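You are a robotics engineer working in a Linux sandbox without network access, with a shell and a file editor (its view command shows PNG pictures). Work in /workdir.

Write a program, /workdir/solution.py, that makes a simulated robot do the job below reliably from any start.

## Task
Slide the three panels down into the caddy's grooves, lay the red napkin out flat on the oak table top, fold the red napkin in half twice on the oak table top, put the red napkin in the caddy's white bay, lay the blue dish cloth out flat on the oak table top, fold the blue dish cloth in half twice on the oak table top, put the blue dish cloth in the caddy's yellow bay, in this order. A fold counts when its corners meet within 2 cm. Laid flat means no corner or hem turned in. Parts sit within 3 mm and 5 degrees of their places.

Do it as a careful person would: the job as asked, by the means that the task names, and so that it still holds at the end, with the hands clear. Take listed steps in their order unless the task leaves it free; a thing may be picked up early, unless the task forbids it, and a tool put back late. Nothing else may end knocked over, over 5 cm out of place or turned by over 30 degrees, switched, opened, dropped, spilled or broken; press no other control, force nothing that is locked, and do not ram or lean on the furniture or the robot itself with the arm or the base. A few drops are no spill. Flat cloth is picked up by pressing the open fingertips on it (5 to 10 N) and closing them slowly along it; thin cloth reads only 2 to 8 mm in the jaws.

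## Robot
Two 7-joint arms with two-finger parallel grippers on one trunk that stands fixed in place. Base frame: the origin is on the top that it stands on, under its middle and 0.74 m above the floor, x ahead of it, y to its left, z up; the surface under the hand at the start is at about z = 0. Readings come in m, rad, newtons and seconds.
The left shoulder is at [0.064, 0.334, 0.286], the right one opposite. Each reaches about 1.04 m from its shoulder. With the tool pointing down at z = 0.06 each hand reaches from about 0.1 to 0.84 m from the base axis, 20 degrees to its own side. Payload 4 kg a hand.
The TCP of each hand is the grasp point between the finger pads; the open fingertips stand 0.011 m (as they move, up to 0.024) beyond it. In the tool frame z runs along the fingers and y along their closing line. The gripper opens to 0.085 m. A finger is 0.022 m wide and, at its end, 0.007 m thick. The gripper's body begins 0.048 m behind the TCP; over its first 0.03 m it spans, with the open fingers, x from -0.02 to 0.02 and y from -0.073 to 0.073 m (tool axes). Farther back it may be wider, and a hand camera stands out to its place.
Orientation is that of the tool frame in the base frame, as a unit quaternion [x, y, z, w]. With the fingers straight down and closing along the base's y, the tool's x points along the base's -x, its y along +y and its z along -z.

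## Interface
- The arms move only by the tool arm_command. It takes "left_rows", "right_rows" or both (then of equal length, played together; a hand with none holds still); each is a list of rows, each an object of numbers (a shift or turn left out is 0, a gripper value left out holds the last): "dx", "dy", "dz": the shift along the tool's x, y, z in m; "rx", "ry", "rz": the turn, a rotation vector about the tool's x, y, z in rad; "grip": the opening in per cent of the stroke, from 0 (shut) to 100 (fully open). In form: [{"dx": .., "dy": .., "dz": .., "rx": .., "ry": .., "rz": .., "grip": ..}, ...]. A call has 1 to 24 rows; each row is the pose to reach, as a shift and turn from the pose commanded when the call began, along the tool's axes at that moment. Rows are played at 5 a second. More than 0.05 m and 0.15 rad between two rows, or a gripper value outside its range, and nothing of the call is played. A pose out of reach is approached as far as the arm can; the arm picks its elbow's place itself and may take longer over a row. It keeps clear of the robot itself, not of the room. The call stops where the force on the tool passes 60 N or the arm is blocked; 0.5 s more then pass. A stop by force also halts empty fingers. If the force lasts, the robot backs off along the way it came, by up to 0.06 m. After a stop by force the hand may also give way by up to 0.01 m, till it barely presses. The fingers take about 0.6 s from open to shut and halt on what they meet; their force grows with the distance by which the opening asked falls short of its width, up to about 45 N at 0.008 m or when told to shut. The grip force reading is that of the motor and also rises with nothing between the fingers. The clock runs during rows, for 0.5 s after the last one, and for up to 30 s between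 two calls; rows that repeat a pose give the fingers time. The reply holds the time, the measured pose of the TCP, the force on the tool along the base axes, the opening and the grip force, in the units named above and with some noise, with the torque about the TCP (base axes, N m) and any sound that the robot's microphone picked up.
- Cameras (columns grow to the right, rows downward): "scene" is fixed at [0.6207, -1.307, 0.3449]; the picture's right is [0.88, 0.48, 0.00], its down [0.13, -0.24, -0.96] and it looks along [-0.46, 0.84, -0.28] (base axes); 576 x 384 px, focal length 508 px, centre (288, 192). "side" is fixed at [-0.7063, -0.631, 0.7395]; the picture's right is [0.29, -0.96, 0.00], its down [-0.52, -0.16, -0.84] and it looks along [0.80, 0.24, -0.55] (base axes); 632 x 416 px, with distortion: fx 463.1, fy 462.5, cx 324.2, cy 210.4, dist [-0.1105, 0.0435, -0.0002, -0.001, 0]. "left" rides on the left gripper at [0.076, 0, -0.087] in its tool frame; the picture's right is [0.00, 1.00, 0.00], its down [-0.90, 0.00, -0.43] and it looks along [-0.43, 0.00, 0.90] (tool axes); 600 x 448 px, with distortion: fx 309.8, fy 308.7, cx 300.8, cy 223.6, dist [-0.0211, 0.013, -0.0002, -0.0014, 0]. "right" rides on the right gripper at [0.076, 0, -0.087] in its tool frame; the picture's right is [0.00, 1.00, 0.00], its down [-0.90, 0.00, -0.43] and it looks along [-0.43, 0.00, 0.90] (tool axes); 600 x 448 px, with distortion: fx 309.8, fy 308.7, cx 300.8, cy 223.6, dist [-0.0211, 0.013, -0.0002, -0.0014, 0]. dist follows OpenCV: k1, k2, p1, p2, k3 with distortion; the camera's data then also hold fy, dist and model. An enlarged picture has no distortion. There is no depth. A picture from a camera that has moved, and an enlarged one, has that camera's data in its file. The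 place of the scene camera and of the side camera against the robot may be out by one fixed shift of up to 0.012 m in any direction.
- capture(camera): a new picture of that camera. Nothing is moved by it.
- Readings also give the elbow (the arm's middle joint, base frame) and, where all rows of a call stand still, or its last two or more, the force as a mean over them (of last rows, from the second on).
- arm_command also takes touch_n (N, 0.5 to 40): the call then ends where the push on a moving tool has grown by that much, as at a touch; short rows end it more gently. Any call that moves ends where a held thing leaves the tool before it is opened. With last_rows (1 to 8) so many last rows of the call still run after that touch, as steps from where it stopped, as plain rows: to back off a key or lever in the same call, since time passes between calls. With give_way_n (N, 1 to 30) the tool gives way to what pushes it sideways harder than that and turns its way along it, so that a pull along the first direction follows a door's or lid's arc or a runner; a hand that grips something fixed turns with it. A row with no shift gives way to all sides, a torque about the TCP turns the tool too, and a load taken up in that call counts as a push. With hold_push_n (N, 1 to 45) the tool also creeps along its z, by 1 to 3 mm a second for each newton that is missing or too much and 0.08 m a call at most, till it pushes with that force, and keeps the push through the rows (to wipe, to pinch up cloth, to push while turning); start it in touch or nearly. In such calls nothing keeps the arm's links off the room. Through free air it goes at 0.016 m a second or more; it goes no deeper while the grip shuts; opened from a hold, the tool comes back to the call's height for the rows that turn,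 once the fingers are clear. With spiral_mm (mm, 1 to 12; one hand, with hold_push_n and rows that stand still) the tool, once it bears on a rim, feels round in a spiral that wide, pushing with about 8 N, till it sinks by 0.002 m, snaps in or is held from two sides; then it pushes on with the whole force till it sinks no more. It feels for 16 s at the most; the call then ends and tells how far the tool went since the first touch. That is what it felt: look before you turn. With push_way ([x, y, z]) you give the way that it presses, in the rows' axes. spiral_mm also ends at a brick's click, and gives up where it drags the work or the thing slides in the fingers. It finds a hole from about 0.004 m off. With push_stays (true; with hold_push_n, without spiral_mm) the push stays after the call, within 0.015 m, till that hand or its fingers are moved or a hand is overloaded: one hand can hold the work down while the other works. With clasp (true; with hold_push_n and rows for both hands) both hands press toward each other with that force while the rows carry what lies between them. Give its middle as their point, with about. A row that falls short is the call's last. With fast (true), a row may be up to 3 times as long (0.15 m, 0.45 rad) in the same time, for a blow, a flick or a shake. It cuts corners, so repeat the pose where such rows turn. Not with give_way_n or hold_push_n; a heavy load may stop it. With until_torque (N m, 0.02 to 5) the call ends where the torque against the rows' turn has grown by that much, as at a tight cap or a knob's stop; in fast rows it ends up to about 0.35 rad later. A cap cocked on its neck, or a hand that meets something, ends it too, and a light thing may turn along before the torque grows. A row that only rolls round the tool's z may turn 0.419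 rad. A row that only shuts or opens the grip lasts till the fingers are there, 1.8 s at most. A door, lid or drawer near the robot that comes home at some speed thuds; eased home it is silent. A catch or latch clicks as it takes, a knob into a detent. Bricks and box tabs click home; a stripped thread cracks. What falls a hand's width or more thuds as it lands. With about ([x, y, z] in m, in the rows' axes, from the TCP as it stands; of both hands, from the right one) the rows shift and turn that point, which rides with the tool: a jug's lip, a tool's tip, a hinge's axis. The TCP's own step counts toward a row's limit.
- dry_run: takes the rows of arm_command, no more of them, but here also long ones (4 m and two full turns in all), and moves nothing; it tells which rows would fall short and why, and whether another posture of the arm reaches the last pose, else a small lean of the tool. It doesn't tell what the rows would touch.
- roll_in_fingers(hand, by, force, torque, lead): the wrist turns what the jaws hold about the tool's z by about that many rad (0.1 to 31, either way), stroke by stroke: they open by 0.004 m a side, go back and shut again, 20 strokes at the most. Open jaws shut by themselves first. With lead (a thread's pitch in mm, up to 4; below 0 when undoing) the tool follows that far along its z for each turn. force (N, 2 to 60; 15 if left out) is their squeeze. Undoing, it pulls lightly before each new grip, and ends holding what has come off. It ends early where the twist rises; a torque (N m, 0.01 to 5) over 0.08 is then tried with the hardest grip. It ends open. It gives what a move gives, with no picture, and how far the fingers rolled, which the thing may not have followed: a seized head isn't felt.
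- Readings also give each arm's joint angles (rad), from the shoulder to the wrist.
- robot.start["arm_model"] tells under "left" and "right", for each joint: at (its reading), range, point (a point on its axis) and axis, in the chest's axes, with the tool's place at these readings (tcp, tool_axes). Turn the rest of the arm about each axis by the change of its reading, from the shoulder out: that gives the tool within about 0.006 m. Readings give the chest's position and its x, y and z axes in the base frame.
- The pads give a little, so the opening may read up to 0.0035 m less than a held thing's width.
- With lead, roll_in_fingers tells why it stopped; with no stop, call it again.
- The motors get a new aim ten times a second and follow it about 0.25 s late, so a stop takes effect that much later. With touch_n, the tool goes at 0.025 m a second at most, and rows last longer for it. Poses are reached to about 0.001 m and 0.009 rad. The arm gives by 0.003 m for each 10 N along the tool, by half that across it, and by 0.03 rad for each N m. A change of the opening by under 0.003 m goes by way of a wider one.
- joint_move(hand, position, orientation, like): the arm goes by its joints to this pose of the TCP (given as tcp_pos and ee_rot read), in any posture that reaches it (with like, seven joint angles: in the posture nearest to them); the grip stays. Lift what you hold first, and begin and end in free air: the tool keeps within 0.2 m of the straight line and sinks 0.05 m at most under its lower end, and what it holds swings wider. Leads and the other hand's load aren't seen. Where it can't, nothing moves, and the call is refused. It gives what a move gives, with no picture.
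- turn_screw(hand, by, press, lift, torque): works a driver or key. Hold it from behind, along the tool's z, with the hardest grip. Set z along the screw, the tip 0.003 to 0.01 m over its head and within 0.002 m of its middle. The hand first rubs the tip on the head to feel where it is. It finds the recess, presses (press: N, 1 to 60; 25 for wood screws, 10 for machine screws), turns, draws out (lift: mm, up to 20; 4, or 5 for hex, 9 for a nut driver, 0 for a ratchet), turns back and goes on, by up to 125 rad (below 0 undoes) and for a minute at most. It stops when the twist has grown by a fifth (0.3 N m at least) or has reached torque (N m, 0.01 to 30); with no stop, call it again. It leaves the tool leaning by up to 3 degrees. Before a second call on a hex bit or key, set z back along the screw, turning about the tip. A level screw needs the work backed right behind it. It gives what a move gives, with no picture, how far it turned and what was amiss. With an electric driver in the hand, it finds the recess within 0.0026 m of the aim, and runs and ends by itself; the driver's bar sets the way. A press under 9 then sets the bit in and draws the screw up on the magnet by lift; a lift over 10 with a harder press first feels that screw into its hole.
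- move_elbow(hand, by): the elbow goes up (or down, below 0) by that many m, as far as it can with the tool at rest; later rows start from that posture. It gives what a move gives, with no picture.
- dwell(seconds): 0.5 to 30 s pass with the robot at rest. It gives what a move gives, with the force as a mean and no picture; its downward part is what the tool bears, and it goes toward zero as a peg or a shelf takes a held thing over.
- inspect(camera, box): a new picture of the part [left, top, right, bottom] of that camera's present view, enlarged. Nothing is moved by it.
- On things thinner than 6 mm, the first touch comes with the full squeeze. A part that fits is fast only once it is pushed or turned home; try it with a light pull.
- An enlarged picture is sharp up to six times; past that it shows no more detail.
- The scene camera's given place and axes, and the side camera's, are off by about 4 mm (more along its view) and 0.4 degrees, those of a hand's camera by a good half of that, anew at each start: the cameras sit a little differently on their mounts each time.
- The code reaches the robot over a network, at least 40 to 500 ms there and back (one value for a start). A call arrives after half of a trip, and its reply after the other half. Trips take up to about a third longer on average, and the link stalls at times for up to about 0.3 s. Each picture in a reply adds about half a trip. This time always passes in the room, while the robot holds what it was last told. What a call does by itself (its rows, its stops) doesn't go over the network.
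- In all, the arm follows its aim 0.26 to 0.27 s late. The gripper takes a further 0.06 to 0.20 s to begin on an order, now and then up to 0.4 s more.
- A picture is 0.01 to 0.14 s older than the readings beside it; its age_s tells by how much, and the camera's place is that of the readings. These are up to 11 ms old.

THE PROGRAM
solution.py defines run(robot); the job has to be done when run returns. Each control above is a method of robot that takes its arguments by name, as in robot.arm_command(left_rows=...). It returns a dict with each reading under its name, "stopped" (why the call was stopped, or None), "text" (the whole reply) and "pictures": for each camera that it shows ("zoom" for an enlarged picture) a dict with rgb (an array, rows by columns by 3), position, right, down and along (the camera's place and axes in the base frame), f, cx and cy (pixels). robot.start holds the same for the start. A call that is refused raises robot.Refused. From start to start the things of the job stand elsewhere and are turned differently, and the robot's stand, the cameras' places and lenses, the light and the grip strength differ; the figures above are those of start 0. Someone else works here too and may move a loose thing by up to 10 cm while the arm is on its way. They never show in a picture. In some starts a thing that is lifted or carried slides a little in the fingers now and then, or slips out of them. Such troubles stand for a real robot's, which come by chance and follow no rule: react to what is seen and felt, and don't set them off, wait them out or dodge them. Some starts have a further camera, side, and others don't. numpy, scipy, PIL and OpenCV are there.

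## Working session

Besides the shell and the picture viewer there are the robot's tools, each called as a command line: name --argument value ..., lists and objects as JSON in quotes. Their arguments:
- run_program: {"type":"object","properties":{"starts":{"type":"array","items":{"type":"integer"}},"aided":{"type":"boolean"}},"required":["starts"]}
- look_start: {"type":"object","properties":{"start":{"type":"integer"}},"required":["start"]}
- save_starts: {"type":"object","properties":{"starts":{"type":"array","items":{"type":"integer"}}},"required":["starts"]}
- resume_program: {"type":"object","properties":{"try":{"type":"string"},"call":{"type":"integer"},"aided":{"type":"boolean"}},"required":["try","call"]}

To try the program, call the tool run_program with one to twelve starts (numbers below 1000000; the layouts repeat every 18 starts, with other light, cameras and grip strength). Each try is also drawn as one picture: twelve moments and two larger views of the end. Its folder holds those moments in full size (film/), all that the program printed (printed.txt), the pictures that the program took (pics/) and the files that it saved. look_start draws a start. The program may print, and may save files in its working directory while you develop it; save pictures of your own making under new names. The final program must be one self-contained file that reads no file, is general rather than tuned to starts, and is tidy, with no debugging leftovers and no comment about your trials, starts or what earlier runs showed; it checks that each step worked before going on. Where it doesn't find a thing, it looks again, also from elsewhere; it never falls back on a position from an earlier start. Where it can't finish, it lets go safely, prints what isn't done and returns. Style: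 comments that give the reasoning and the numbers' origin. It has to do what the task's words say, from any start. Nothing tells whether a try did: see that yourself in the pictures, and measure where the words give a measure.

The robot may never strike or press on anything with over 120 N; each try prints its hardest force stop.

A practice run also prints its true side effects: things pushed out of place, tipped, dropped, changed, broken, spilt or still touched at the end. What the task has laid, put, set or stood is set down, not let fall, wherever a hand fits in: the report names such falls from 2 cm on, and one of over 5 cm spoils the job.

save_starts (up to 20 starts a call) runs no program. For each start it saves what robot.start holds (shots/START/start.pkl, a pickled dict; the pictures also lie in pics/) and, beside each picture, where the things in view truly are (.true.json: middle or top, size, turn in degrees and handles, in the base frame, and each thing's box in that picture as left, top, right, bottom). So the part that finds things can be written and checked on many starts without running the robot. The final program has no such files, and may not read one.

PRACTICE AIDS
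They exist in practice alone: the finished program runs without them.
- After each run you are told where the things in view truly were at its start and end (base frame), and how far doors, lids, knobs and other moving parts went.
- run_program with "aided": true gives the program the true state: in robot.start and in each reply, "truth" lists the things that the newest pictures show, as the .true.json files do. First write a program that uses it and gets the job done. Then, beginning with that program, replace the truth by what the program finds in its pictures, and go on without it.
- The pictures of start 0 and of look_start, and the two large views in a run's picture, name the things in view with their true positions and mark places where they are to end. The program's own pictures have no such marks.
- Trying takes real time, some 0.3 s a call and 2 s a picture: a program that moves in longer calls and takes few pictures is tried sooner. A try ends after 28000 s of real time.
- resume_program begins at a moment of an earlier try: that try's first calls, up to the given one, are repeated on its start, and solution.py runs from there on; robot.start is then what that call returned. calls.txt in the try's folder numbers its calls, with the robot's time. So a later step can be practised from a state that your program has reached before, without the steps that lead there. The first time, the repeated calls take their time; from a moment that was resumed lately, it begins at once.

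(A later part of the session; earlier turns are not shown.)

View /workdir/dev/v/a.jpg

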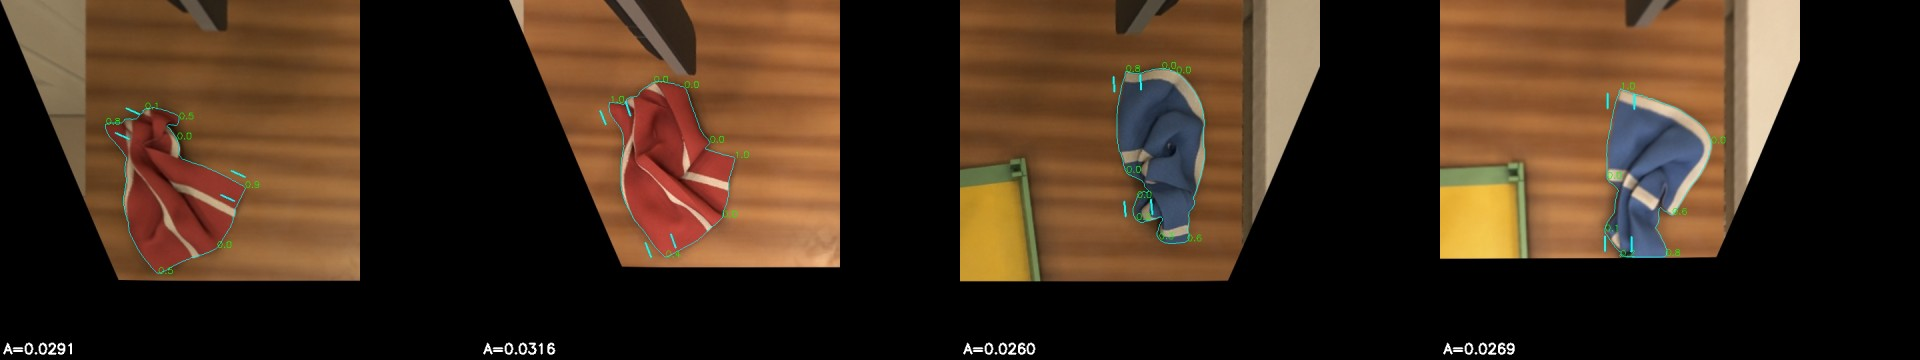

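run_program --starts '[0,1,2,3,4,5,6,7,10,11,12,13]'

```text
start 0: the program ran to its end; ended at 150 s after 49 calls; force stops 0; side effects: none; picture: runs/006_start0/film.png
truly, at the start (base frame, m): linen caddy middle [0.188, -0.547, 0.02], turned -83.0 degrees; caddy panel middle [0.091, -0.759, 0.043], turned -19.0 degrees; caddy panel middle [0.076, -0.802, 0.043], turned -19.0 degrees; caddy panel middle [0.061, -0.846, 0.043], turned -19.0 degrees; red napkin middle [0.369, 0.272, 0.014]; oak table top top [0.33, -0.28, 0.0], turned 90.0 degrees; caddy's white bay top [0.091, -0.56, 0.008], turned -83.0 degrees; blue dish cloth middle [0.403, -0.829, 0.019]; caddy's yellow bay top [0.285, -0.535, 0.008], turned -83.0 degrees
truly, at the end (base frame, m): linen caddy middle [0.188, -0.547, 0.02], turned -83.0 degrees; caddy panel middle [0.091, -0.759, 0.043], turned -19.0 degrees; caddy panel middle [0.076, -0.802, 0.043], turned -19.0 degrees; caddy panel middle [0.061, -0.846, 0.043], turned -19.0 degrees; red napkin middle [0.42, 0.019, 0.001]; oak table top top [0.33, -0.28, 0.0], turned 90.0 degrees; caddy's white bay top [0.091, -0.56, 0.008], turned -83.0 degrees; blue dish cloth middle [0.403, -0.829, 0.019]; caddy's yellow bay top [0.285, -0.535, 0.008], turned -83.0 degrees
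truly, parts that move: white praline box right front ear turns from 90 (shut) to 0 (open) degrees: -0 at the start, -0 to -0 on the way, -0 at the end; white praline box right side turns from 90 (shut) to 0 (open) degrees: 0 at the start, 0 to 0 on the way, 0 at the end

start 1: the program ran to its end; ended at 173 s after 52 calls; force stops 0; side effects: none; picture: runs/006_start1/film.png
truly, at the start (base frame, m): linen caddy middle [0.19, -0.547, 0.02], turned -84.0 degrees; caddy panel middle [0.091, -0.776, 0.043], turned 9.0 degrees; caddy panel middle [0.098, -0.821, 0.043], turned 9.0 degrees; caddy panel middle [0.105, -0.867, 0.043], turned 9.0 degrees; red napkin middle [0.362, 0.302, 0.015]; oak table top top [0.33, -0.28, 0.0], turned 90.0 degrees; caddy's white bay top [0.093, -0.557, 0.008], turned -84.0 degrees; blue dish cloth middle [0.375, -0.843, 0.019]; caddy's yellow bay top [0.287, -0.537, 0.008], turned -84.0 degrees
truly, at the end (base frame, m): linen caddy middle [0.19, -0.547, 0.02], turned -84.0 degrees; caddy panel middle [0.091, -0.776, 0.043], turned 9.0 degrees; caddy panel middle [0.098, -0.821, 0.043], turned 9.0 degrees; caddy panel middle [0.105, -0.867, 0.043], turned 9.0 degrees; red napkin middle [0.478, -0.05, 0.006]; oak table top top [0.33, -0.28, 0.0], turned 90.0 degrees; caddy's white bay top [0.093, -0.557, 0.008], turned -84.0 degrees; blue dish cloth middle [0.375, -0.843, 0.019]; caddy's yellow bay top [0.287, -0.537, 0.008], turned -84.0 degrees

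start 2: the program ran to its end; ended at 103 s after 39 calls; force stops 0; side effects: none; picture: runs/006_start2/film.png
truly, at the start (base frame, m): linen caddy middle [0.203, -0.557, 0.02], turned -81.0 degrees; caddy panel middle [0.105, -0.768, 0.043], turned -2.0 degrees; caddy panel middle [0.104, -0.814, 0.043], turned -2.0 degrees; caddy panel middle [0.102, -0.86, 0.043], turned -2.0 degrees; red napkin middle [0.389, 0.311, 0.014]; oak table top top [0.33, -0.28, 0.0], turned 90.0 degrees; caddy's white bay top [0.106, -0.572, 0.008], turned -81.0 degrees; blue dish cloth middle [0.337, -0.821, 0.017]; caddy's yellow bay top [0.299, -0.543, 0.008], turned -81.0 degrees; slotted stand middle [0.104, -0.814, 0.012], turned -92.0 degrees
truly, at the end (base frame, m): linen caddy middle [0.203, -0.557, 0.02], turned -81.0 degrees; caddy panel middle [0.105, -0.768, 0.043], turned -2.0 degrees; caddy panel middle [0.104, -0.814, 0.043], turned -2.0 degrees; caddy panel middle [0.102, -0.86, 0.043], turned -2.0 degrees; red napkin middle [0.373, -0.043, 0.009]; oak table top top [0.33, -0.28, 0.0], turned 90.0 degrees; caddy's white bay top [0.106, -0.572, 0.008], turned -81.0 degrees; blue dish cloth middle [0.337, -0.821, 0.017]; caddy's yellow bay top [0.299, -0.543, 0.008], turned -81.0 degrees
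truly, parts that move: white praline box front wall turns from 90 (shut) to 0 (open) degrees: -0 at the start, -0 to -0 on the way, -0 at the end; white praline box inner wall turns from 90 (shut) to 0 (open) degrees: 0 at the start, 0 to 0 on the way, 0 at the end; white praline box wall top turns from 90 (shut) to 0 (open) degrees: -0 at the start, -0 to -0 on the way, -0 at the end

start 3: the program ran to its end; ended at 125 s after 40 calls; force stops 0; side effects: linen napkin is still touched; picture: runs/006_start3/film.png
truly, at the start (base frame, m): linen caddy middle [0.165, -0.546, 0.02], turned -90.0 degrees; caddy panel middle [0.071, -0.73, 0.043], turned 18.0 degrees; caddy panel middle [0.085, -0.774, 0.043], turned 18.0 degrees; caddy panel middle [0.099, -0.818, 0.043], turned 18.0 degrees; red napkin middle [0.329, 0.259, 0.014]; oak table top top [0.33, -0.23, 0.0], turned 90.0 degrees; caddy's white bay top [0.068, -0.547, 0.008], turned -90.0 degrees; blue dish cloth middle [0.364, -0.823, 0.017]; caddy's yellow bay top [0.263, -0.546, 0.008], turned -90.0 degrees
truly, at the end (base frame, m): linen caddy middle [0.165, -0.546, 0.02], turned -90.0 degrees; caddy panel middle [0.071, -0.73, 0.043], turned 18.0 degrees; caddy panel middle [0.085, -0.774, 0.043], turned 18.0 degrees; caddy panel middle [0.099, -0.818, 0.043], turned 18.0 degrees; red napkin middle [0.466, -0.002, 0.029]; oak table top top [0.33, -0.23, 0.0], turned 90.0 degrees; caddy's white bay top [0.068, -0.547, 0.008], turned -90.0 degrees; blue dish cloth middle [0.364, -0.823, 0.017]; caddy's yellow bay top [0.263, -0.546, 0.008], turned -90.0 degrees
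EXC Refused: row 1 steps farther than a row can; nothing moved

start 4: the program ran to its end; ended at 148 s after 45 calls; force stops 0; side effects: none; picture: runs/006_start4/film.png
truly, at the start (base frame, m): linen caddy middle [0.175, -0.536, 0.02], turned -83.0 degrees; caddy panel middle [0.088, -0.745, 0.043], turned -21.0 degrees; caddy panel middle [0.071, -0.788, 0.043], turned -21.0 degrees; caddy panel middle [0.054, -0.831, 0.043], turned -21.0 degrees; red napkin middle [0.37, 0.282, 0.018]; oak table top top [0.33, -0.28, 0.0], turned 90.0 degrees; caddy's white bay top [0.078, -0.548, 0.008], turned -83.0 degrees; blue dish cloth middle [0.343, -0.813, 0.019]; caddy's yellow bay top [0.272, -0.523, 0.008], turned -83.0 degrees
truly, at the end (base frame, m): linen caddy middle [0.175, -0.536, 0.02], turned -83.0 degrees; caddy panel middle [0.088, -0.745, 0.043], turned -21.0 degrees; caddy panel middle [0.071, -0.788, 0.043], turned -21.0 degrees; caddy panel middle [0.054, -0.831, 0.043], turned -21.0 degrees; red napkin middle [0.37, 0.282, 0.018]; oak table top top [0.33, -0.28, 0.0], turned 90.0 degrees; caddy's white bay top [0.078, -0.548, 0.008], turned -83.0 degrees; blue dish cloth middle [0.47, -0.123, 0.003]; caddy's yellow bay top [0.272, -0.523, 0.008], turned -83.0 degrees
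truly, parts that move: door lever turns from 0 (shut) to 40 (open) degrees: -0 at the start, -0 to -0 on the way, -0 at the end; white praline box inner wall turns from 90 (shut) to 0 (open) degrees: 0 at the start, 0 to 0 on the way, 0 at the end; white praline box wall top turns from 90 (shut) to 0 (open) degrees: -0 at the start, -0 to -0 on the way, -0 at the end; white praline box right side turns from 90 (shut) to 0 (open) degrees: 0 at the start, 0 to 0 on the way, 0 at the end; white praline box front wall turns from 90 (shut) to 0 (open) degrees: -0 at the start, -0 to -0 on the way, -0 at the end; white praline box right front ear turns from 90 (shut) to 0 (open) degrees: -0 at the start, -0 to -0 on the way, -0 at the end; white praline box right back ear turns from 90 (shut) to 0 (open) degrees: 0 at the start, 0 to 0 on the way, 0 at the end; white praline box back wall turns from 90 (shut) to 0 (open) degrees: -0 at the start, -0 to -0 on the way, -0 at the end

start 5: the program ran to its end; ended at 151 s after 50 calls; force stops 0; side effects: none; picture: runs/006_start5/film.png
truly, at the start (base frame, m): linen caddy middle [0.187, -0.562, 0.02], turned -96.0 degrees; caddy panel middle [0.079, -0.748, 0.043], turned 7.0 degrees; caddy panel middle [0.084, -0.794, 0.043], turned 7.0 degrees; caddy panel middle [0.089, -0.84, 0.043], turned 7.0 degrees; red napkin middle [0.417, 0.29, 0.013]; oak table top top [0.33, -0.28, 0.0], turned 90.0 degrees; caddy's white bay top [0.09, -0.551, 0.008], turned -96.0 degrees; blue dish cloth middle [0.31, -0.805, 0.022]; caddy's yellow bay top [0.284, -0.573, 0.008], turned -96.0 degrees
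truly, at the end (base frame, m): linen caddy middle [0.187, -0.562, 0.02], turned -96.0 degrees; caddy panel middle [0.079, -0.748, 0.043], turned 7.0 degrees; caddy panel middle [0.084, -0.794, 0.043], turned 7.0 degrees; caddy panel middle [0.089, -0.84, 0.043], turned 7.0 degrees; red napkin middle [0.417, 0.29, 0.013]; oak table top top [0.33, -0.28, 0.0], turned 90.0 degrees; caddy's white bay top [0.09, -0.551, 0.008], turned -96.0 degrees; blue dish cloth middle [0.395, -0.158, 0.007]; caddy's yellow bay top [0.284, -0.573, 0.008], turned -96.0 degrees
truly, parts that move: door lever turns from 0 (shut) to 40 (open) degrees: -0 at the start, -0 to -0 on the way, -0 at the end

start 6: the program ran to its end; ended at 146 s after 45 calls; force stops 0; side effects: none; picture: runs/006_start6/film.png
truly, at the start (base frame, m): linen caddy middle [0.198, -0.524, 0.02], turned -83.0 degrees; caddy panel middle [0.097, -0.75, 0.043], turned -6.0 degrees; caddy panel middle [0.092, -0.795, 0.043], turned -6.0 degrees; caddy panel middle [0.087, -0.841, 0.043], turned -6.0 degrees; red napkin middle [0.336, 0.238, 0.016]; oak table top top [0.33, -0.28, 0.0], turned 90.0 degrees; caddy's white bay top [0.102, -0.536, 0.008], turned -83.0 degrees; blue dish cloth middle [0.331, -0.828, 0.02]; caddy's yellow bay top [0.295, -0.512, 0.008], turned -83.0 degrees
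truly, at the end (base frame, m): linen caddy middle [0.198, -0.524, 0.02], turned -83.0 degrees; caddy panel middle [0.097, -0.75, 0.043], turned -6.0 degrees; caddy panel middle [0.092, -0.795, 0.043], turned -6.0 degrees; caddy panel middle [0.087, -0.841, 0.043], turned -6.0 degrees; red napkin middle [0.336, 0.238, 0.016]; oak table top top [0.33, -0.28, 0.0], turned 90.0 degrees; caddy's white bay top [0.102, -0.536, 0.008], turned -83.0 degrees; blue dish cloth middle [0.347, -0.087, 0.003]; caddy's yellow bay top [0.295, -0.512, 0.008], turned -83.0 degrees
truly, parts that move: door lever turns from 0 (shut) to 40 (open) degrees: -0 at the start, -0 to -0 on the way, -0 at the end; white praline box inner wall turns from 90 (shut) to 0 (open) degrees: 0 at the start, 0 to 0 on the way, 0 at the end; white praline box front wall turns from 90 (shut) to 0 (open) degrees: -0 at the start, -0 to -0 on the way, -0 at the end; white praline box wall top turns from 90 (shut) to 0 (open) degrees: -0 at the start, -0 to -0 on the way, -0 at the end; white praline box right side turns from 90 (shut) to 0 (open) degrees: 0 at the start, 0 to 0 on the way, 0 at the end; white praline box right back ear turns from 90 (shut) to 0 (open) degrees: 0 at the start, 0 to 0 on the way, 0 at the end; white praline box right front ear turns from 90 (shut) to 0 (open) degrees: -0 at the start, -0 to -0 on the way, -0 at the end; white praline box back wall turns from 90 (shut) to 0 (open) degrees: -0 at the start, -0 to -0 on the way, -0 at the end

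start 7: the program ran to its end; ended at 122 s after 46 calls; force stops 1, the hardest at 68 N; side effects: none; picture: runs/006_start7/film.png
truly, at the start (base frame, m): linen caddy middle [0.2, -0.545, 0.02], turned -90.0 degrees; caddy panel middle [0.069, -0.743, 0.043], turned 7.0 degrees; caddy panel middle [0.075, -0.789, 0.043], turned 7.0 degrees; caddy panel middle [0.081, -0.834, 0.043], turned 7.0 degrees; red napkin middle [0.372, 0.271, 0.013]; oak table top top [0.33, -0.28, 0.0], turned 90.0 degrees; caddy's white bay top [0.103, -0.544, 0.008], turned -90.0 degrees; blue dish cloth middle [0.347, -0.847, 0.022]; caddy's yellow bay top [0.298, -0.545, 0.008], turned -90.0 degrees
truly, at the end (base frame, m): linen caddy middle [0.2, -0.545, 0.02], turned -90.0 degrees; caddy panel middle [0.069, -0.743, 0.043], turned 7.0 degrees; caddy panel middle [0.075, -0.789, 0.043], turned 7.0 degrees; caddy panel middle [0.081, -0.834, 0.043], turned 7.0 degrees; red napkin middle [0.372, 0.271, 0.013]; oak table top top [0.33, -0.28, 0.0], turned 90.0 degrees; caddy's white bay top [0.103, -0.544, 0.008], turned -90.0 degrees; blue dish cloth middle [0.355, -0.074, 0.002]; caddy's yellow bay top [0.298, -0.545, 0.008], turned -90.0 degrees
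truly, parts that move: door lever turns from 0 (shut) to 40 (open) degrees: -0 at the start, -0 to -0 on the way, -0 at the end

start 10: the program ran to its end; ended at 162 s after 51 calls; force stops 0; side effects: none; picture: runs/006_start10/film.png
truly, at the start (base frame, m): linen caddy middle [0.192, -0.543, 0.02], turned -89.0 degrees; caddy panel middle [0.09, -0.777, 0.043], turned -13.0 degrees; caddy panel middle [0.08, -0.822, 0.043], turned -13.0 degrees; caddy panel middle [0.069, -0.867, 0.043], turned -13.0 degrees; red napkin middle [0.359, 0.245, 0.013]; oak table top top [0.33, -0.28, 0.0], turned 90.0 degrees; caddy's white bay top [0.095, -0.545, 0.008], turned -89.0 degrees; blue dish cloth middle [0.346, -0.815, 0.021]; caddy's yellow bay top [0.29, -0.542, 0.008], turned -89.0 degrees
truly, at the end (base frame, m): linen caddy middle [0.192, -0.543, 0.02], turned -89.0 degrees; caddy panel middle [0.09, -0.777, 0.043], turned -13.0 degrees; caddy panel middle [0.08, -0.822, 0.043], turned -13.0 degrees; caddy panel middle [0.069, -0.867, 0.043], turned -13.0 degrees; red napkin middle [0.393, -0.171, 0.013]; oak table top top [0.33, -0.28, 0.0], turned 90.0 degrees; caddy's white bay top [0.095, -0.545, 0.008], turned -89.0 degrees; blue dish cloth middle [0.346, -0.815, 0.021]; caddy's yellow bay top [0.29, -0.542, 0.008], turned -89.0 degrees
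truly, parts that move: white praline box front wall turns from 90 (shut) to 0 (open) degrees: -0 at the start, -0 to -0 on the way, -0 at the end; white praline box back wall turns from 90 (shut) to 0 (open) degrees: -0 at the start, -0 to -0 on the way, -0 at the end; white praline box inner wall turns from 90 (shut) to 0 (open) degrees: 0 at the start, 0 to 0 on the way, 0 at the end

start 11: the program ran to its end; ended at 183 s after 54 calls; force stops 0; side effects: none; picture: runs/006_start11/film.png
truly, at the start (base frame, m): linen caddy middle [0.185, -0.557, 0.02], turned -88.0 degrees; caddy panel middle [0.09, -0.786, 0.043], turned -17.0 degrees; caddy panel middle [0.076, -0.83, 0.043], turned -17.0 degrees; caddy panel middle [0.062, -0.874, 0.043], turned -17.0 degrees; red napkin middle [0.364, 0.289, 0.015]; oak table top top [0.33, -0.28, 0.0], turned 90.0 degrees; caddy's white bay top [0.087, -0.561, 0.008], turned -88.0 degrees; blue dish cloth middle [0.391, -0.848, 0.019]; caddy's yellow bay top [0.282, -0.554, 0.008], turned -88.0 degrees
truly, at the end (base frame, m): linen caddy middle [0.185, -0.557, 0.02], turned -88.0 degrees; caddy panel middle [0.09, -0.786, 0.043], turned -17.0 degrees; caddy panel middle [0.076, -0.83, 0.043], turned -17.0 degrees; caddy panel middle [0.062, -0.874, 0.043], turned -17.0 degrees; red napkin middle [0.489, -0.008, 0.006]; oak table top top [0.33, -0.28, 0.0], turned 90.0 degrees; caddy's white bay top [0.087, -0.561, 0.008], turned -88.0 degrees; blue dish cloth middle [0.391, -0.848, 0.019]; caddy's yellow bay top [0.282, -0.554, 0.008], turned -88.0 degrees
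truly, parts that move: white praline box front wall turns from 90 (shut) to 0 (open) degrees: -0 at the start, -0 to -0 on the way, -0 at the end; white praline box inner wall turns from 90 (shut) to 0 (open) degrees: 0 at the start, 0 to 0 on the way, 0 at the end; white praline box wall top turns from 90 (shut) to 0 (open) degrees: -0 at the start, -0 to -0 on the way, -0 at the end; white praline box right front ear turns from 90 (shut) to 0 (open) degrees: -0 at the start, -0 to -0 on the way, -0 at the end; white praline box right side turns from 90 (shut) to 0 (open) degrees: 0 at the start, 0 to 0 on the way, 0 at the end; white praline box right back ear turns from 90 (shut) to 0 (open) degrees: 0 at the start, 0 to 0 on the way, 0 at the end; white praline box back wall turns from 90 (shut) to 0 (open) degrees: -0 at the start, -0 to -0 on the way, -0 at the end

start 12: the program ran to its end; ended at 176 s after 56 calls; force stops 0; side effects: none; picture: runs/006_start12/film.png
truly, at the start (base frame, m): linen caddy middle [0.197, -0.573, 0.02], turned -85.0 degrees; caddy panel middle [0.065, -0.765, 0.043], turned -4.0 degrees; caddy panel middle [0.062, -0.811, 0.043], turned -4.0 degrees; caddy panel middle [0.059, -0.856, 0.043], turned -4.0 degrees; red napkin middle [0.396, 0.182, 0.012]; oak table top top [0.33, -0.28, 0.0], turned 90.0 degrees; caddy's white bay top [0.1, -0.581, 0.008], turned -85.0 degrees; blue dish cloth middle [0.322, -0.874, 0.015]; caddy's yellow bay top [0.294, -0.565, 0.008], turned -85.0 degrees
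truly, at the end (base frame, m): linen caddy middle [0.197, -0.573, 0.02], turned -85.0 degrees; caddy panel middle [0.065, -0.765, 0.043], turned -4.0 degrees; caddy panel middle [0.062, -0.811, 0.043], turned -4.0 degrees; caddy panel middle [0.059, -0.856, 0.043], turned -4.0 degrees; red napkin middle [0.395, 0.182, 0.012]; oak table top top [0.33, -0.28, 0.0], turned 90.0 degrees; caddy's white bay top [0.1, -0.581, 0.008], turned -85.0 degrees; blue dish cloth middle [0.361, -0.089, 0.002]; caddy's yellow bay top [0.294, -0.565, 0.008], turned -85.0 degrees
truly, parts that move: door lever turns from 0 (shut) to 40 (open) degrees: -0 at the start, -0 to -0 on the way, -0 at the end; white praline box inner wall turns from 90 (shut) to 0 (open) degrees: 0 at the start, 0 to 0 on the way, 0 at the end; white praline box front wall turns from 90 (shut) to 0 (open) degrees: -0 at the start, -0 to -0 on the way, -0 at the end; white praline box wall top turns from 90 (shut) to 0 (open) degrees: -0 at the start, -0 to -0 on the way, -0 at the end; white praline box right front ear turns from 90 (shut) to 0 (open) degrees: -0 at the start, -0 to -0 on the way, -0 at the end; white praline box back wall turns from 90 (shut) to 0 (open) degrees: -0 at the start, -0 to -0 on the way, -0 at the end; white praline box right side turns from 90 (shut) to 0 (open) degrees: 0 at the start, 0 to 0 on the way, 0 at the end; white praline box right back ear turns from 90 (shut) to 0 (open) degrees: 0 at the start, 0 to 0 on the way, 0 at the end

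start 13: the program ran to its end; ended at 178 s after 53 calls; force stops 1, the hardest at 60 N; side effects: none; picture: runs/006_start13/film.png
truly, at the start (base frame, m): linen caddy middle [0.209, -0.55, 0.02], turned -83.0 degrees; caddy panel middle [0.077, -0.779, 0.043], turned 4.0 degrees; caddy panel middle [0.08, -0.825, 0.043], turned 4.0 degrees; caddy panel middle [0.083, -0.871, 0.043], turned 4.0 degrees; red napkin middle [0.396, 0.241, 0.015]; oak table top top [0.33, -0.28, 0.0], turned 90.0 degrees; caddy's white bay top [0.112, -0.562, 0.008], turned -83.0 degrees; blue dish cloth middle [0.331, -0.828, 0.02]; caddy's yellow bay top [0.306, -0.538, 0.008], turned -83.0 degrees
truly, at the end (base frame, m): linen caddy middle [0.209, -0.55, 0.02], turned -83.0 degrees; caddy panel middle [0.077, -0.779, 0.043], turned 4.0 degrees; caddy panel middle [0.08, -0.825, 0.043], turned 4.0 degrees; caddy panel middle [0.083, -0.871, 0.043], turned 4.0 degrees; red napkin middle [0.395, 0.237, 0.013]; oak table top top [0.33, -0.28, 0.0], turned 90.0 degrees; caddy's white bay top [0.112, -0.562, 0.008], turned -83.0 degrees; blue dish cloth middle [0.381, 0.096, 0.012]; caddy's yellow bay top [0.306, -0.538, 0.008], turned -83.0 degrees
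truly, parts that move: door lever turns from 0 (shut) to 40 (open) degrees: -0 at the start, -0 to -0 on the way, -0 at the end
```

```bash
cd /workdir; for d in $(ls -d runs/006* | sort -t t -k3 -n); do head -1 $d/log.txt; grep -E "pinched" $d/log.txt | grep -oE "w0\.0[0-4][0-9]+" | tr '\n' ' '; echo; grep -E "STOP|Error|\['" $d/log.txt | cut -c1-200 | head -4; tail -1 $d/log.txt | cut -c1-30; done
```

```text
0 diagedge red
w0.0021 w0.0019 w0.0074 w0.0015 w0.0019 w0.0020 w0.0017 w0.0018 w0.0000 
#49 t=150 real=328 end | l [0.
1 diagloop red
w0.0060 w0.0000 w0.0018 w0.0016 w0.0022 w0.0018 w0.0060 w0.0016 w0.0069 
#52 t=172 real=487 end | l [0.
2 perpedge red
w0.0067 w0.0000 w0.0016 w0.0000 w0.0014 w0.0001 w0.0027 w0.0000 w0.0019 
#39 t=103 real=246 end | l [0.
3 perploop red
w0.0071 w0.0020 w0.0076 w0.0023 w0.0016 w0.0018 w0.0019 
#32 ['left hand out of reach, approached as far as the arm can: row 19 (row 19: the arm would meet the other arm; short by 0.016 m and 0.122 rad)', 'right hand out of reach, approached as far as the a
#33 ['left hand out of reach, approached as far as the arm can: row 2 (row 2: the arm would meet the other arm; short by 0.016 m and 0.087 rad)']
#39 ['left hand out of reach, approached as far as the arm can: row 2 (row 2: the arm would meet the other arm; short by 0.031 m and 0.0 rad)']

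4 diagedge blue
w0.0013 w0.0029 w0.0068 w0.0000 w0.0045 w0.0000 w0.0066 w0.0002 w0.0064 
#45 t=148 real=325 end | l [0.
5 diagloop blue
w0.0015 w0.0030 w0.0079 w0.0018 w0.0026 w0.0001 w0.0021 w0.0018 w0.0027 
#50 t=150 real=342 end | l [0.
6 perpedge blue
w0.0021 w0.0072 w0.0028 w0.0000 w0.0000 w0.0000 w0.0075 w0.0000 w0.0000 
#45 t=146 real=325 end | l [0.
7 perploop blue
w0.0017 w0.0019 w0.0000 w0.0000 w0.0000 w0.0022 w0.0035 w0.0024 w0.0025 
#17 ['left hand out of reach, approached as far as the arm can: row 4 (row 4: the arm would meet the other arm; short by 0.006 m and 0.0 rad)']
#18 ['stops so far: 1', 'stopped in row 9 (left hand): the arm was blocked (hand on the other arm); the commanded pose is now the measured one']
#18 STOP stopped in row 9 (left hand): the arm was blocked (hand on the other arm); the commanded pose is now the measured one
#20 ['stops so far: 2', 'stopped in row 9 (left hand): the arm was blocked (hand on the other arm); the commanded pose is now the measured one']
#46 t=122 real=302 end | l [0.
10 perpedge red
w0.0021 w0.0000 w0.0012 w0.0000 w0.0002 w0.0019 w0.0015 w0.0013 w0.0025 
#30 ['stopped in row 3 (right hand): the held thing left the tool; the commanded pose is now the measured one']
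#30 STOP stopped in row 3 (right hand): the held thing left the tool; the commanded pose is now the measured one
#51 t=162 real=367 end | l [0.
11 perploop red
w0.0018 w0.0008 w0.0074 w0.0015 w0.0000 w0.0025 w0.0018 w0.0019 w0.0091 
#16 ['stopped in row 7 (left hand): the held thing left the tool; the commanded pose is now the measured one']
#16 STOP stopped in row 7 (left hand): the held thing left the tool; the commanded pose is now the measured one
#54 t=183 real=461 end | l [0.
12 diagedge blue
w0.0020 w0.0026 w0.0072 w0.0022 w0.0020 w0.0051 w0.0019 w0.0020 w0.0066 
#45 ['left hand out of reach, approached as far as the arm can: row 15 (row 15: the arm would meet the other arm; short by 0.037 m and 0.087 rad)']
#49 ['left hand out of reach, approached as far as the arm can: row 6 (row 6: the arm would meet the other arm; short by 0.017 m and 0.035 rad)']
#56 t=176 real=441 end | l [0.
13 diagloop blue
w0.0016 w0.0025 w0.0013 w0.0000 w0.0000 w0.0017 w0.0067 w0.0001 w0.0001 
#18 ['stopped in row 6 (right hand): the held thing left the tool; the commanded pose is now the measured one']
#18 STOP stopped in row 6 (right hand): the held thing left the tool; the commanded pose is now the measured one
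#23 ['the left wrist leant on something, up to 21 N', 'stops so far: 1', 'stopped in row 19 (right hand): the arm was blocked (hand on the other arm); the commanded pose is now the measured one']
#23 STOP stopped in row 19 (right hand): the arm was blocked (hand on the other arm); the commanded pose is now the measured one
#53 t=177 real=377 end | l [0.
```

```bash
cd /workdir
cat > dev/grid.py <<'EOF'
"""grid.py out size run glob starts... : one row per start"""
import sys,glob,cv2,numpy as np,os
out,sz,run,pat=sys.argv[1],int(sys.argv[2]),sys.argv[3],sys.argv[4]
rows=[]
for s in sys.argv[5:]:
    fs=sorted(f for p in pat.split(',') for f in glob.glob(f'/workdir/runs/{run}_start{s}/{p}'))
    r=[]
    for f in fs:
        im=cv2.imread(f); im=cv2.resize(im,(int(sz*im.shape[1]/im.shape[0]),sz),interpolation=cv2.INTER_AREA)
        cv2.putText(im,s+':'+os.path.basename(f)[1:-4],(2,12),0,0.42,(0,255,255),1); r.append(im)
    if r: rows.append(np.hstack(r))
w=max(r.shape[1] for r in rows)
cv2.imwrite(out,np.vstack([np.pad(r,((0,0),(0,w-r.shape[1]),(0,0))) for r in rows]),[cv2.IMWRITE_JPEG_QUALITY,90])
EOF
python3 dev/grid.py dev/v/a.jpg 290 006 'x*.jpg' 0 1 2 3 10 11; python3 dev/grid.py dev/v/b.jpg 290 006 'x*.jpg' 4 12 5 13 6 7
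```

```text
(no output)
```

View /workdir/dev/v/a.jpg

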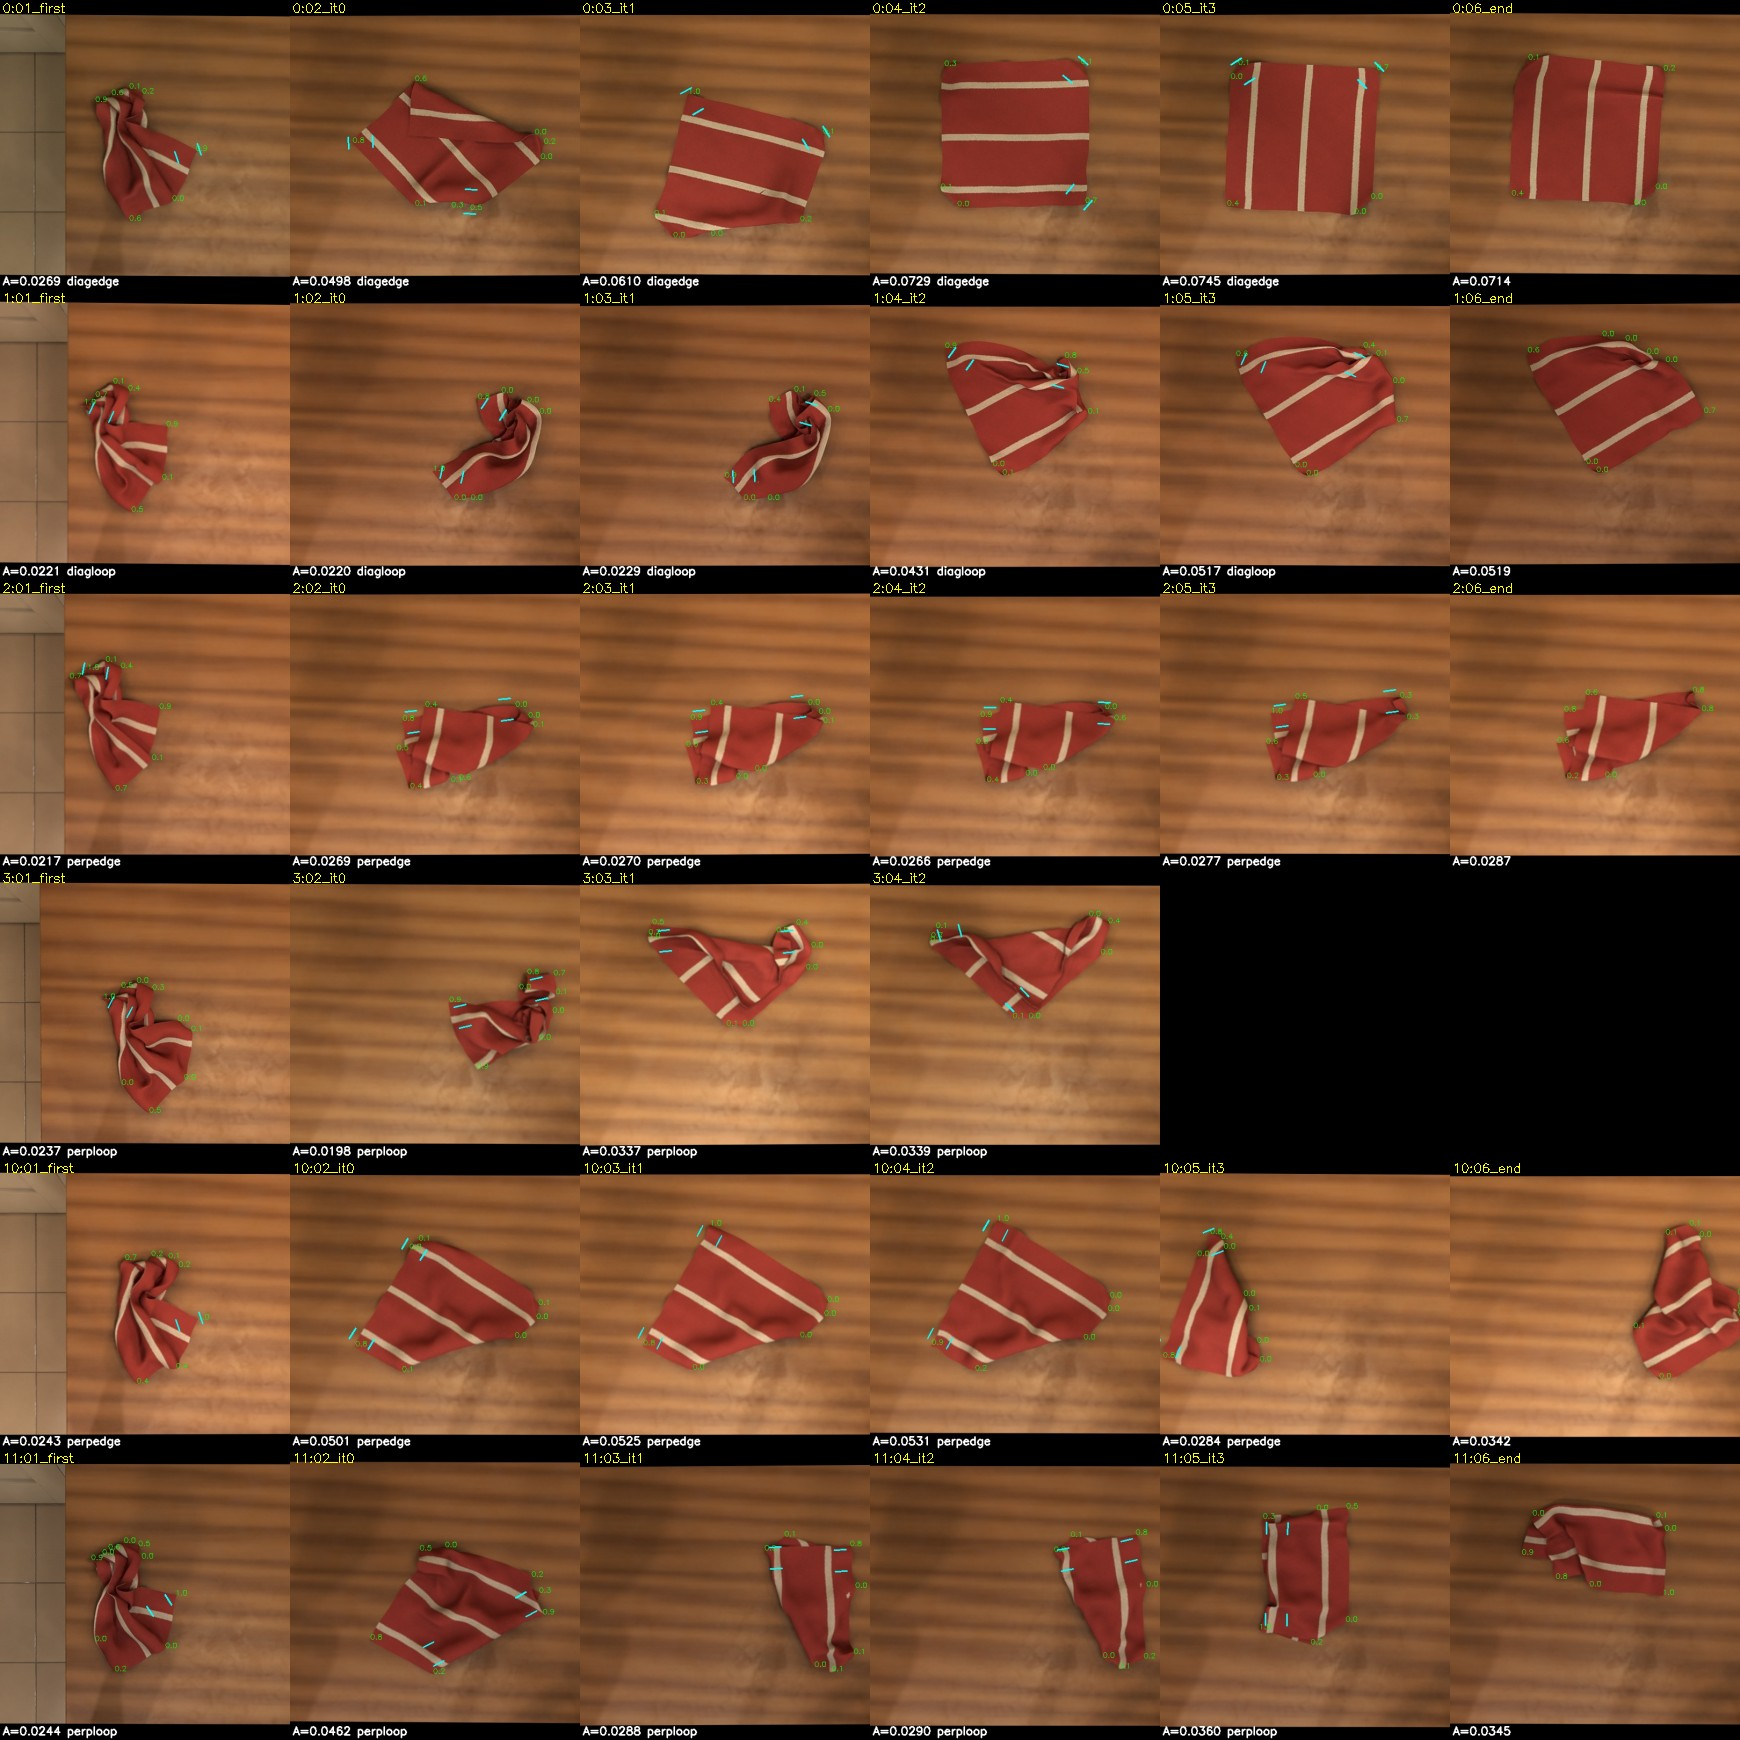

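View /workdir/dev/v/b.jpg

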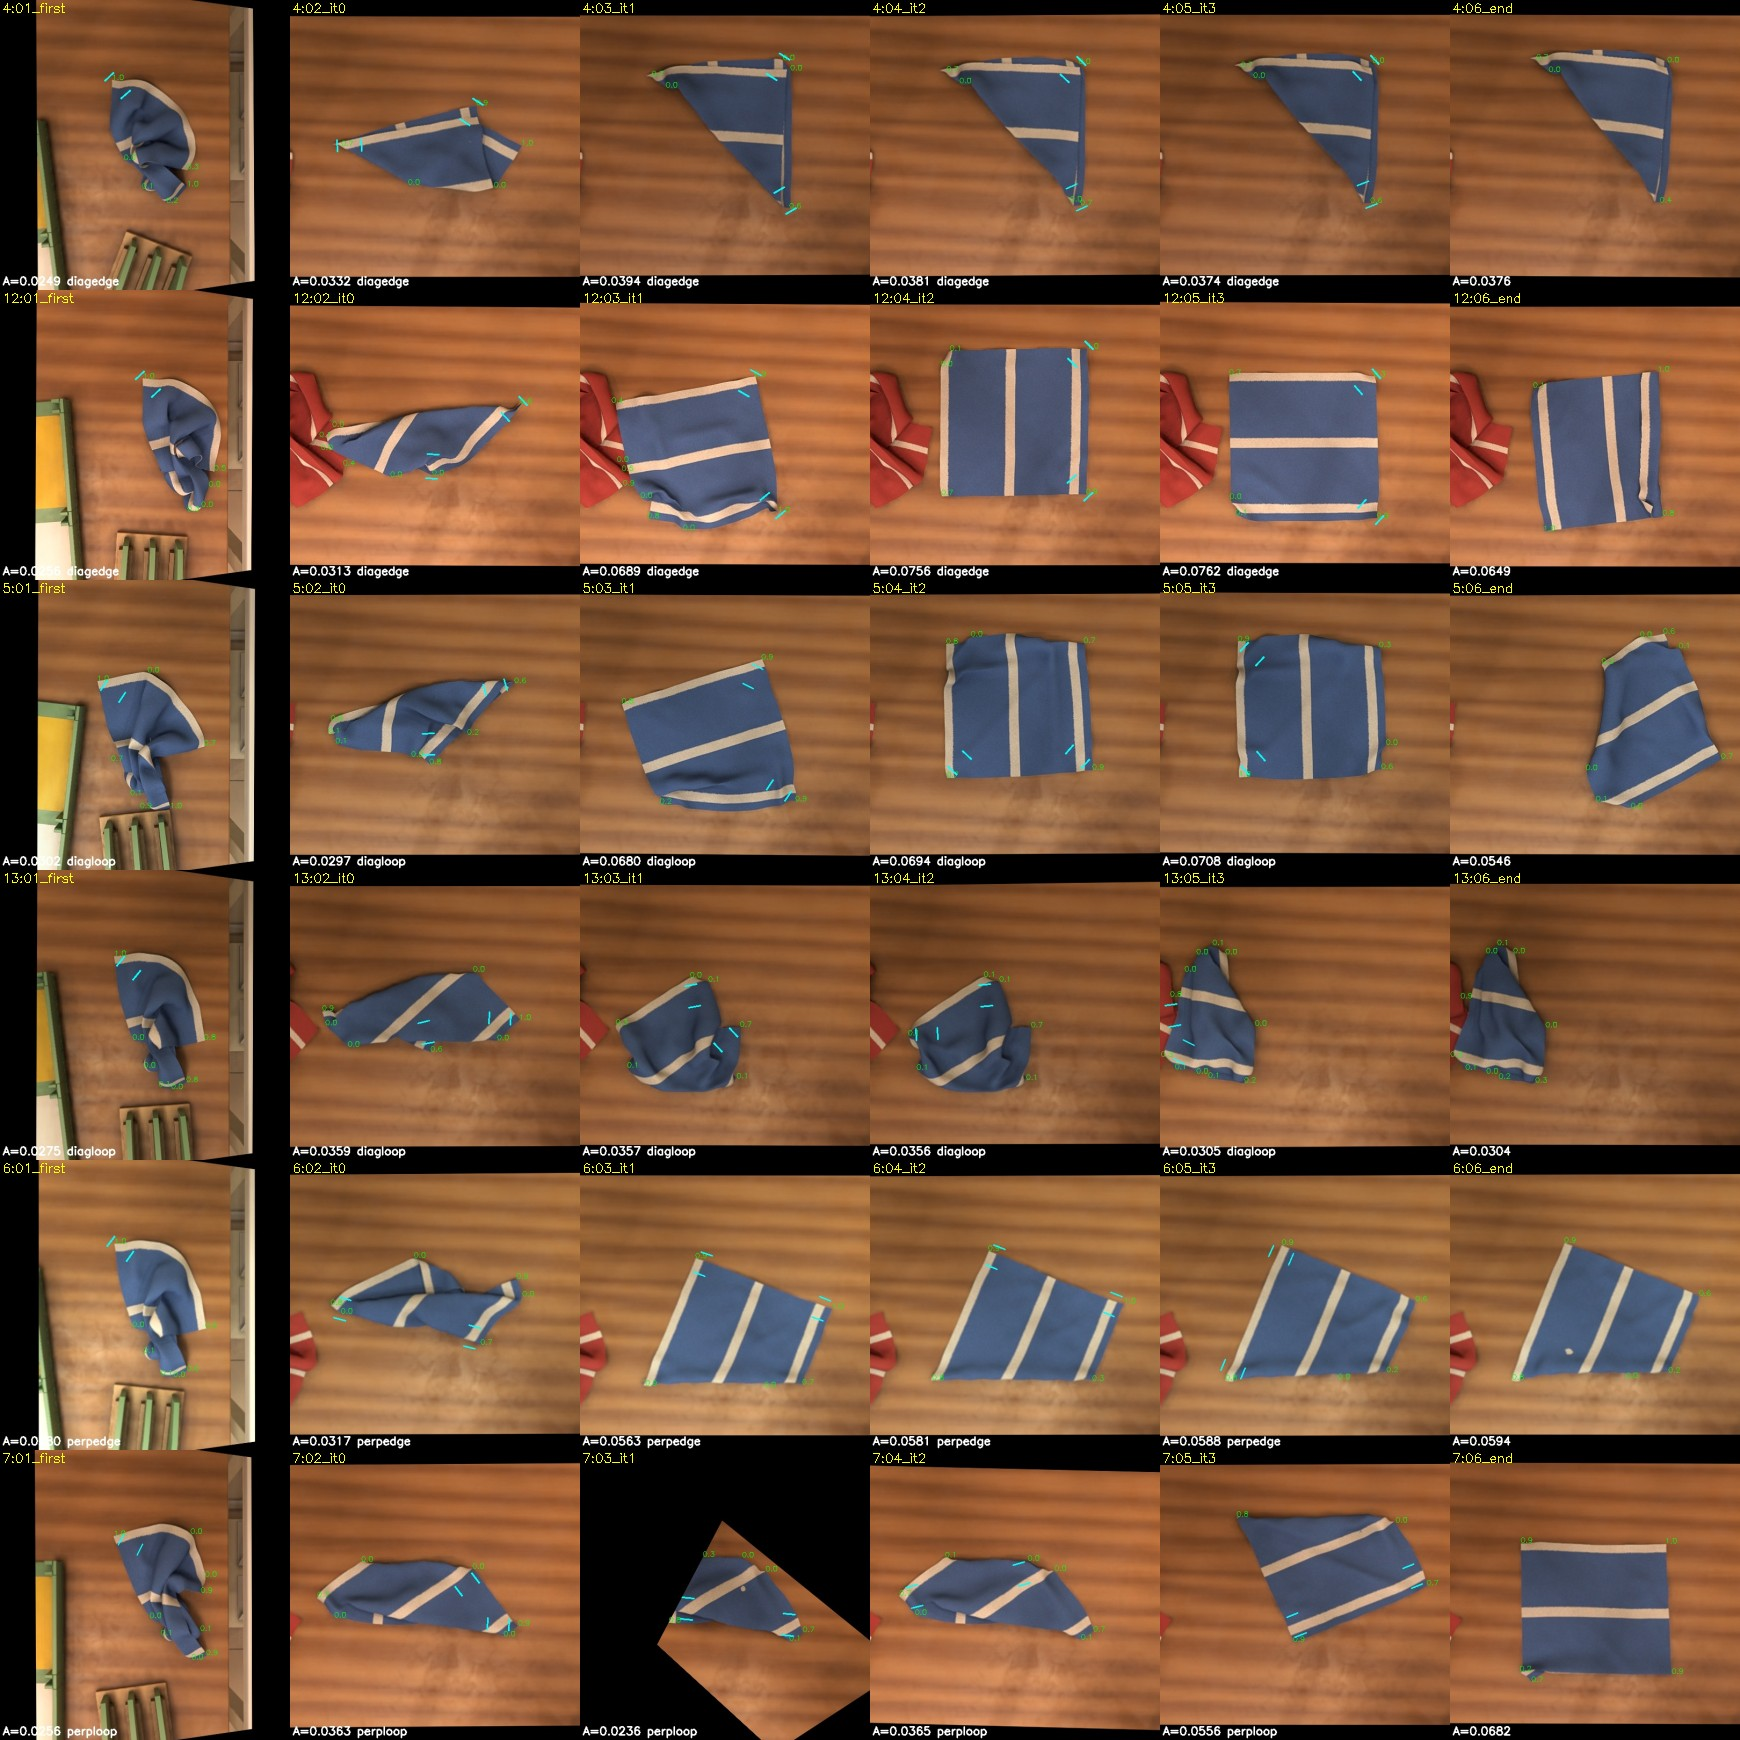

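```bash
cd /workdir
for s in 6 4 10; do grep -E "pinched|taut" runs/006_start$s/log.txt | cut -d'|' -f2- ; echo; done; cat runs/006_start6/calls.txt | sed -n '22,34p'
```

```text
 l [0.38, 0.36, 0.3] w0.0852 F[0.03, -0.19, -0.11] | r [0.454, -0.757, 0.026] w0.0021 F[-1.25, -0.61, 7.25]
 l [0.384, 0.101, 0.028] w0.0072 F[-0.23, 0.02, 7.56] | r [0.331, -0.139, 0.026] w0.0028 F[0.37, -0.76, 7.05]
 l [0.566, 0.066, 0.343] w0.0030 F[-0.5, -2.0, -0.7] | r [0.573, -0.204, 0.343] w0.0028 F[0.1, 1.8, -0.3]
 l [0.467, -0.031, 0.026] w0.0000 F[-1.1, 0.47, 7.07] | r [0.382, -0.25, 0.025] w0.0000 F[-0.94, -0.15, 6.97]
 l [0.479, -0.036, 0.026] w0.0000 F[-1.16, 0.32, 6.86] | r [0.392, -0.251, 0.026] w0.0075 F[-0.75, -0.23, 7.18]
 l [0.271, 0.062, 0.026] w0.0000 F[-0.51, -0.63, 7.08] | r [0.483, -0.026, 0.026] w0.0000 F[-0.79, -1.08, 6.91]

 l [0.38, 0.36, 0.3] w0.0854 F[-0.14, 0.02, 0.02] | r [0.461, -0.752, 0.025] w0.0013 F[-1.23, -0.67, 6.86]
 l [0.392, 0.078, 0.026] w0.0029 F[1.8, -9.79, 6.88] | r [0.45, -0.13, 0.028] w0.0068 F[-3.69, 8.81, 7.06]
 l [0.211, 0.044, 0.341] w0.0025 F[0.1, -1.7, -0.5] | r [0.208, -0.184, 0.342] w0.0025 F[0.7, 2.1, 0.3]
 l [0.289, -0.183, 0.026] w0.0000 F[2.77, 1.23, 6.87] | r [0.534, -0.169, 0.026] w0.0045 F[-4.06, 0.52, 7.27]
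 l [0.296, -0.187, 0.026] w0.0000 F[3.39, 0.73, 6.91] | r [0.527, -0.177, 0.026] w0.0066 F[-4.42, 1.21, 7.12]
 l [0.299, -0.187, 0.026] w0.0002 F[2.03, 0.07, 6.96] | r [0.532, -0.182, 0.026] w0.0064 F[-4.09, 0.91, 7.13]

 l [0.339, 0.167, 0.025] w0.0021 F[-0.4, 1.39, 7.22] | r [0.382, -0.359, 0.3] w0.0855 F[-0.02, 0.07, 0.05]
 l [0.328, 0.136, 0.025] w0.0000 F[-0.91, 0.41, 7.11] | r [0.495, 0.039, 0.025] w0.0012 F[-0.66, -0.7, 6.96]
 l [0.328, 0.137, 0.025] w0.0000 F[0.12, 0.25, 7.28] | r [0.519, 0.029, 0.025] w0.0002 F[-0.69, -0.66, 6.93]
 l [0.328, 0.138, 0.025] w0.0019 F[-0.64, -0.87, 7.15] | r [0.53, 0.035, 0.025] w0.0015 F[-0.85, -1.18, 7.05]
 l [0.211, 0.19, 0.344] w0.0019 F[-0.6, -0.5, 0.4] | r [0.21, -0.189, 0.346] w0.0008 F[-0.9, -0.3, 0.6]
 l [0.31, 0.254, 0.025] w0.0013 F[0.09, -0.12, 6.95] | r [0.507, 0.173, 0.026] w0.0025 F[-1.33, 0.07, 6.93]
 l [0.209, 0.191, 0.344] w0.0000 F[-0.1, -0.2, -0.5] | r [0.211, -0.19, 0.345] w0.0025 F[-0.5, 0.1, -1.0]

22 69.0 s inspect
23 73.1 s arm_command
24 75.2 s arm_command
25 77.1 s arm_command
26 85.1 s arm_command
27 86.9 s arm_command
28 91.0 s arm_command
29 91.3 s inspect
30 95.4 s arm_command
31 97.6 s arm_command
32 99.5 s arm_command
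33 107.6 s arm_command
34 109.5 s arm_command
```

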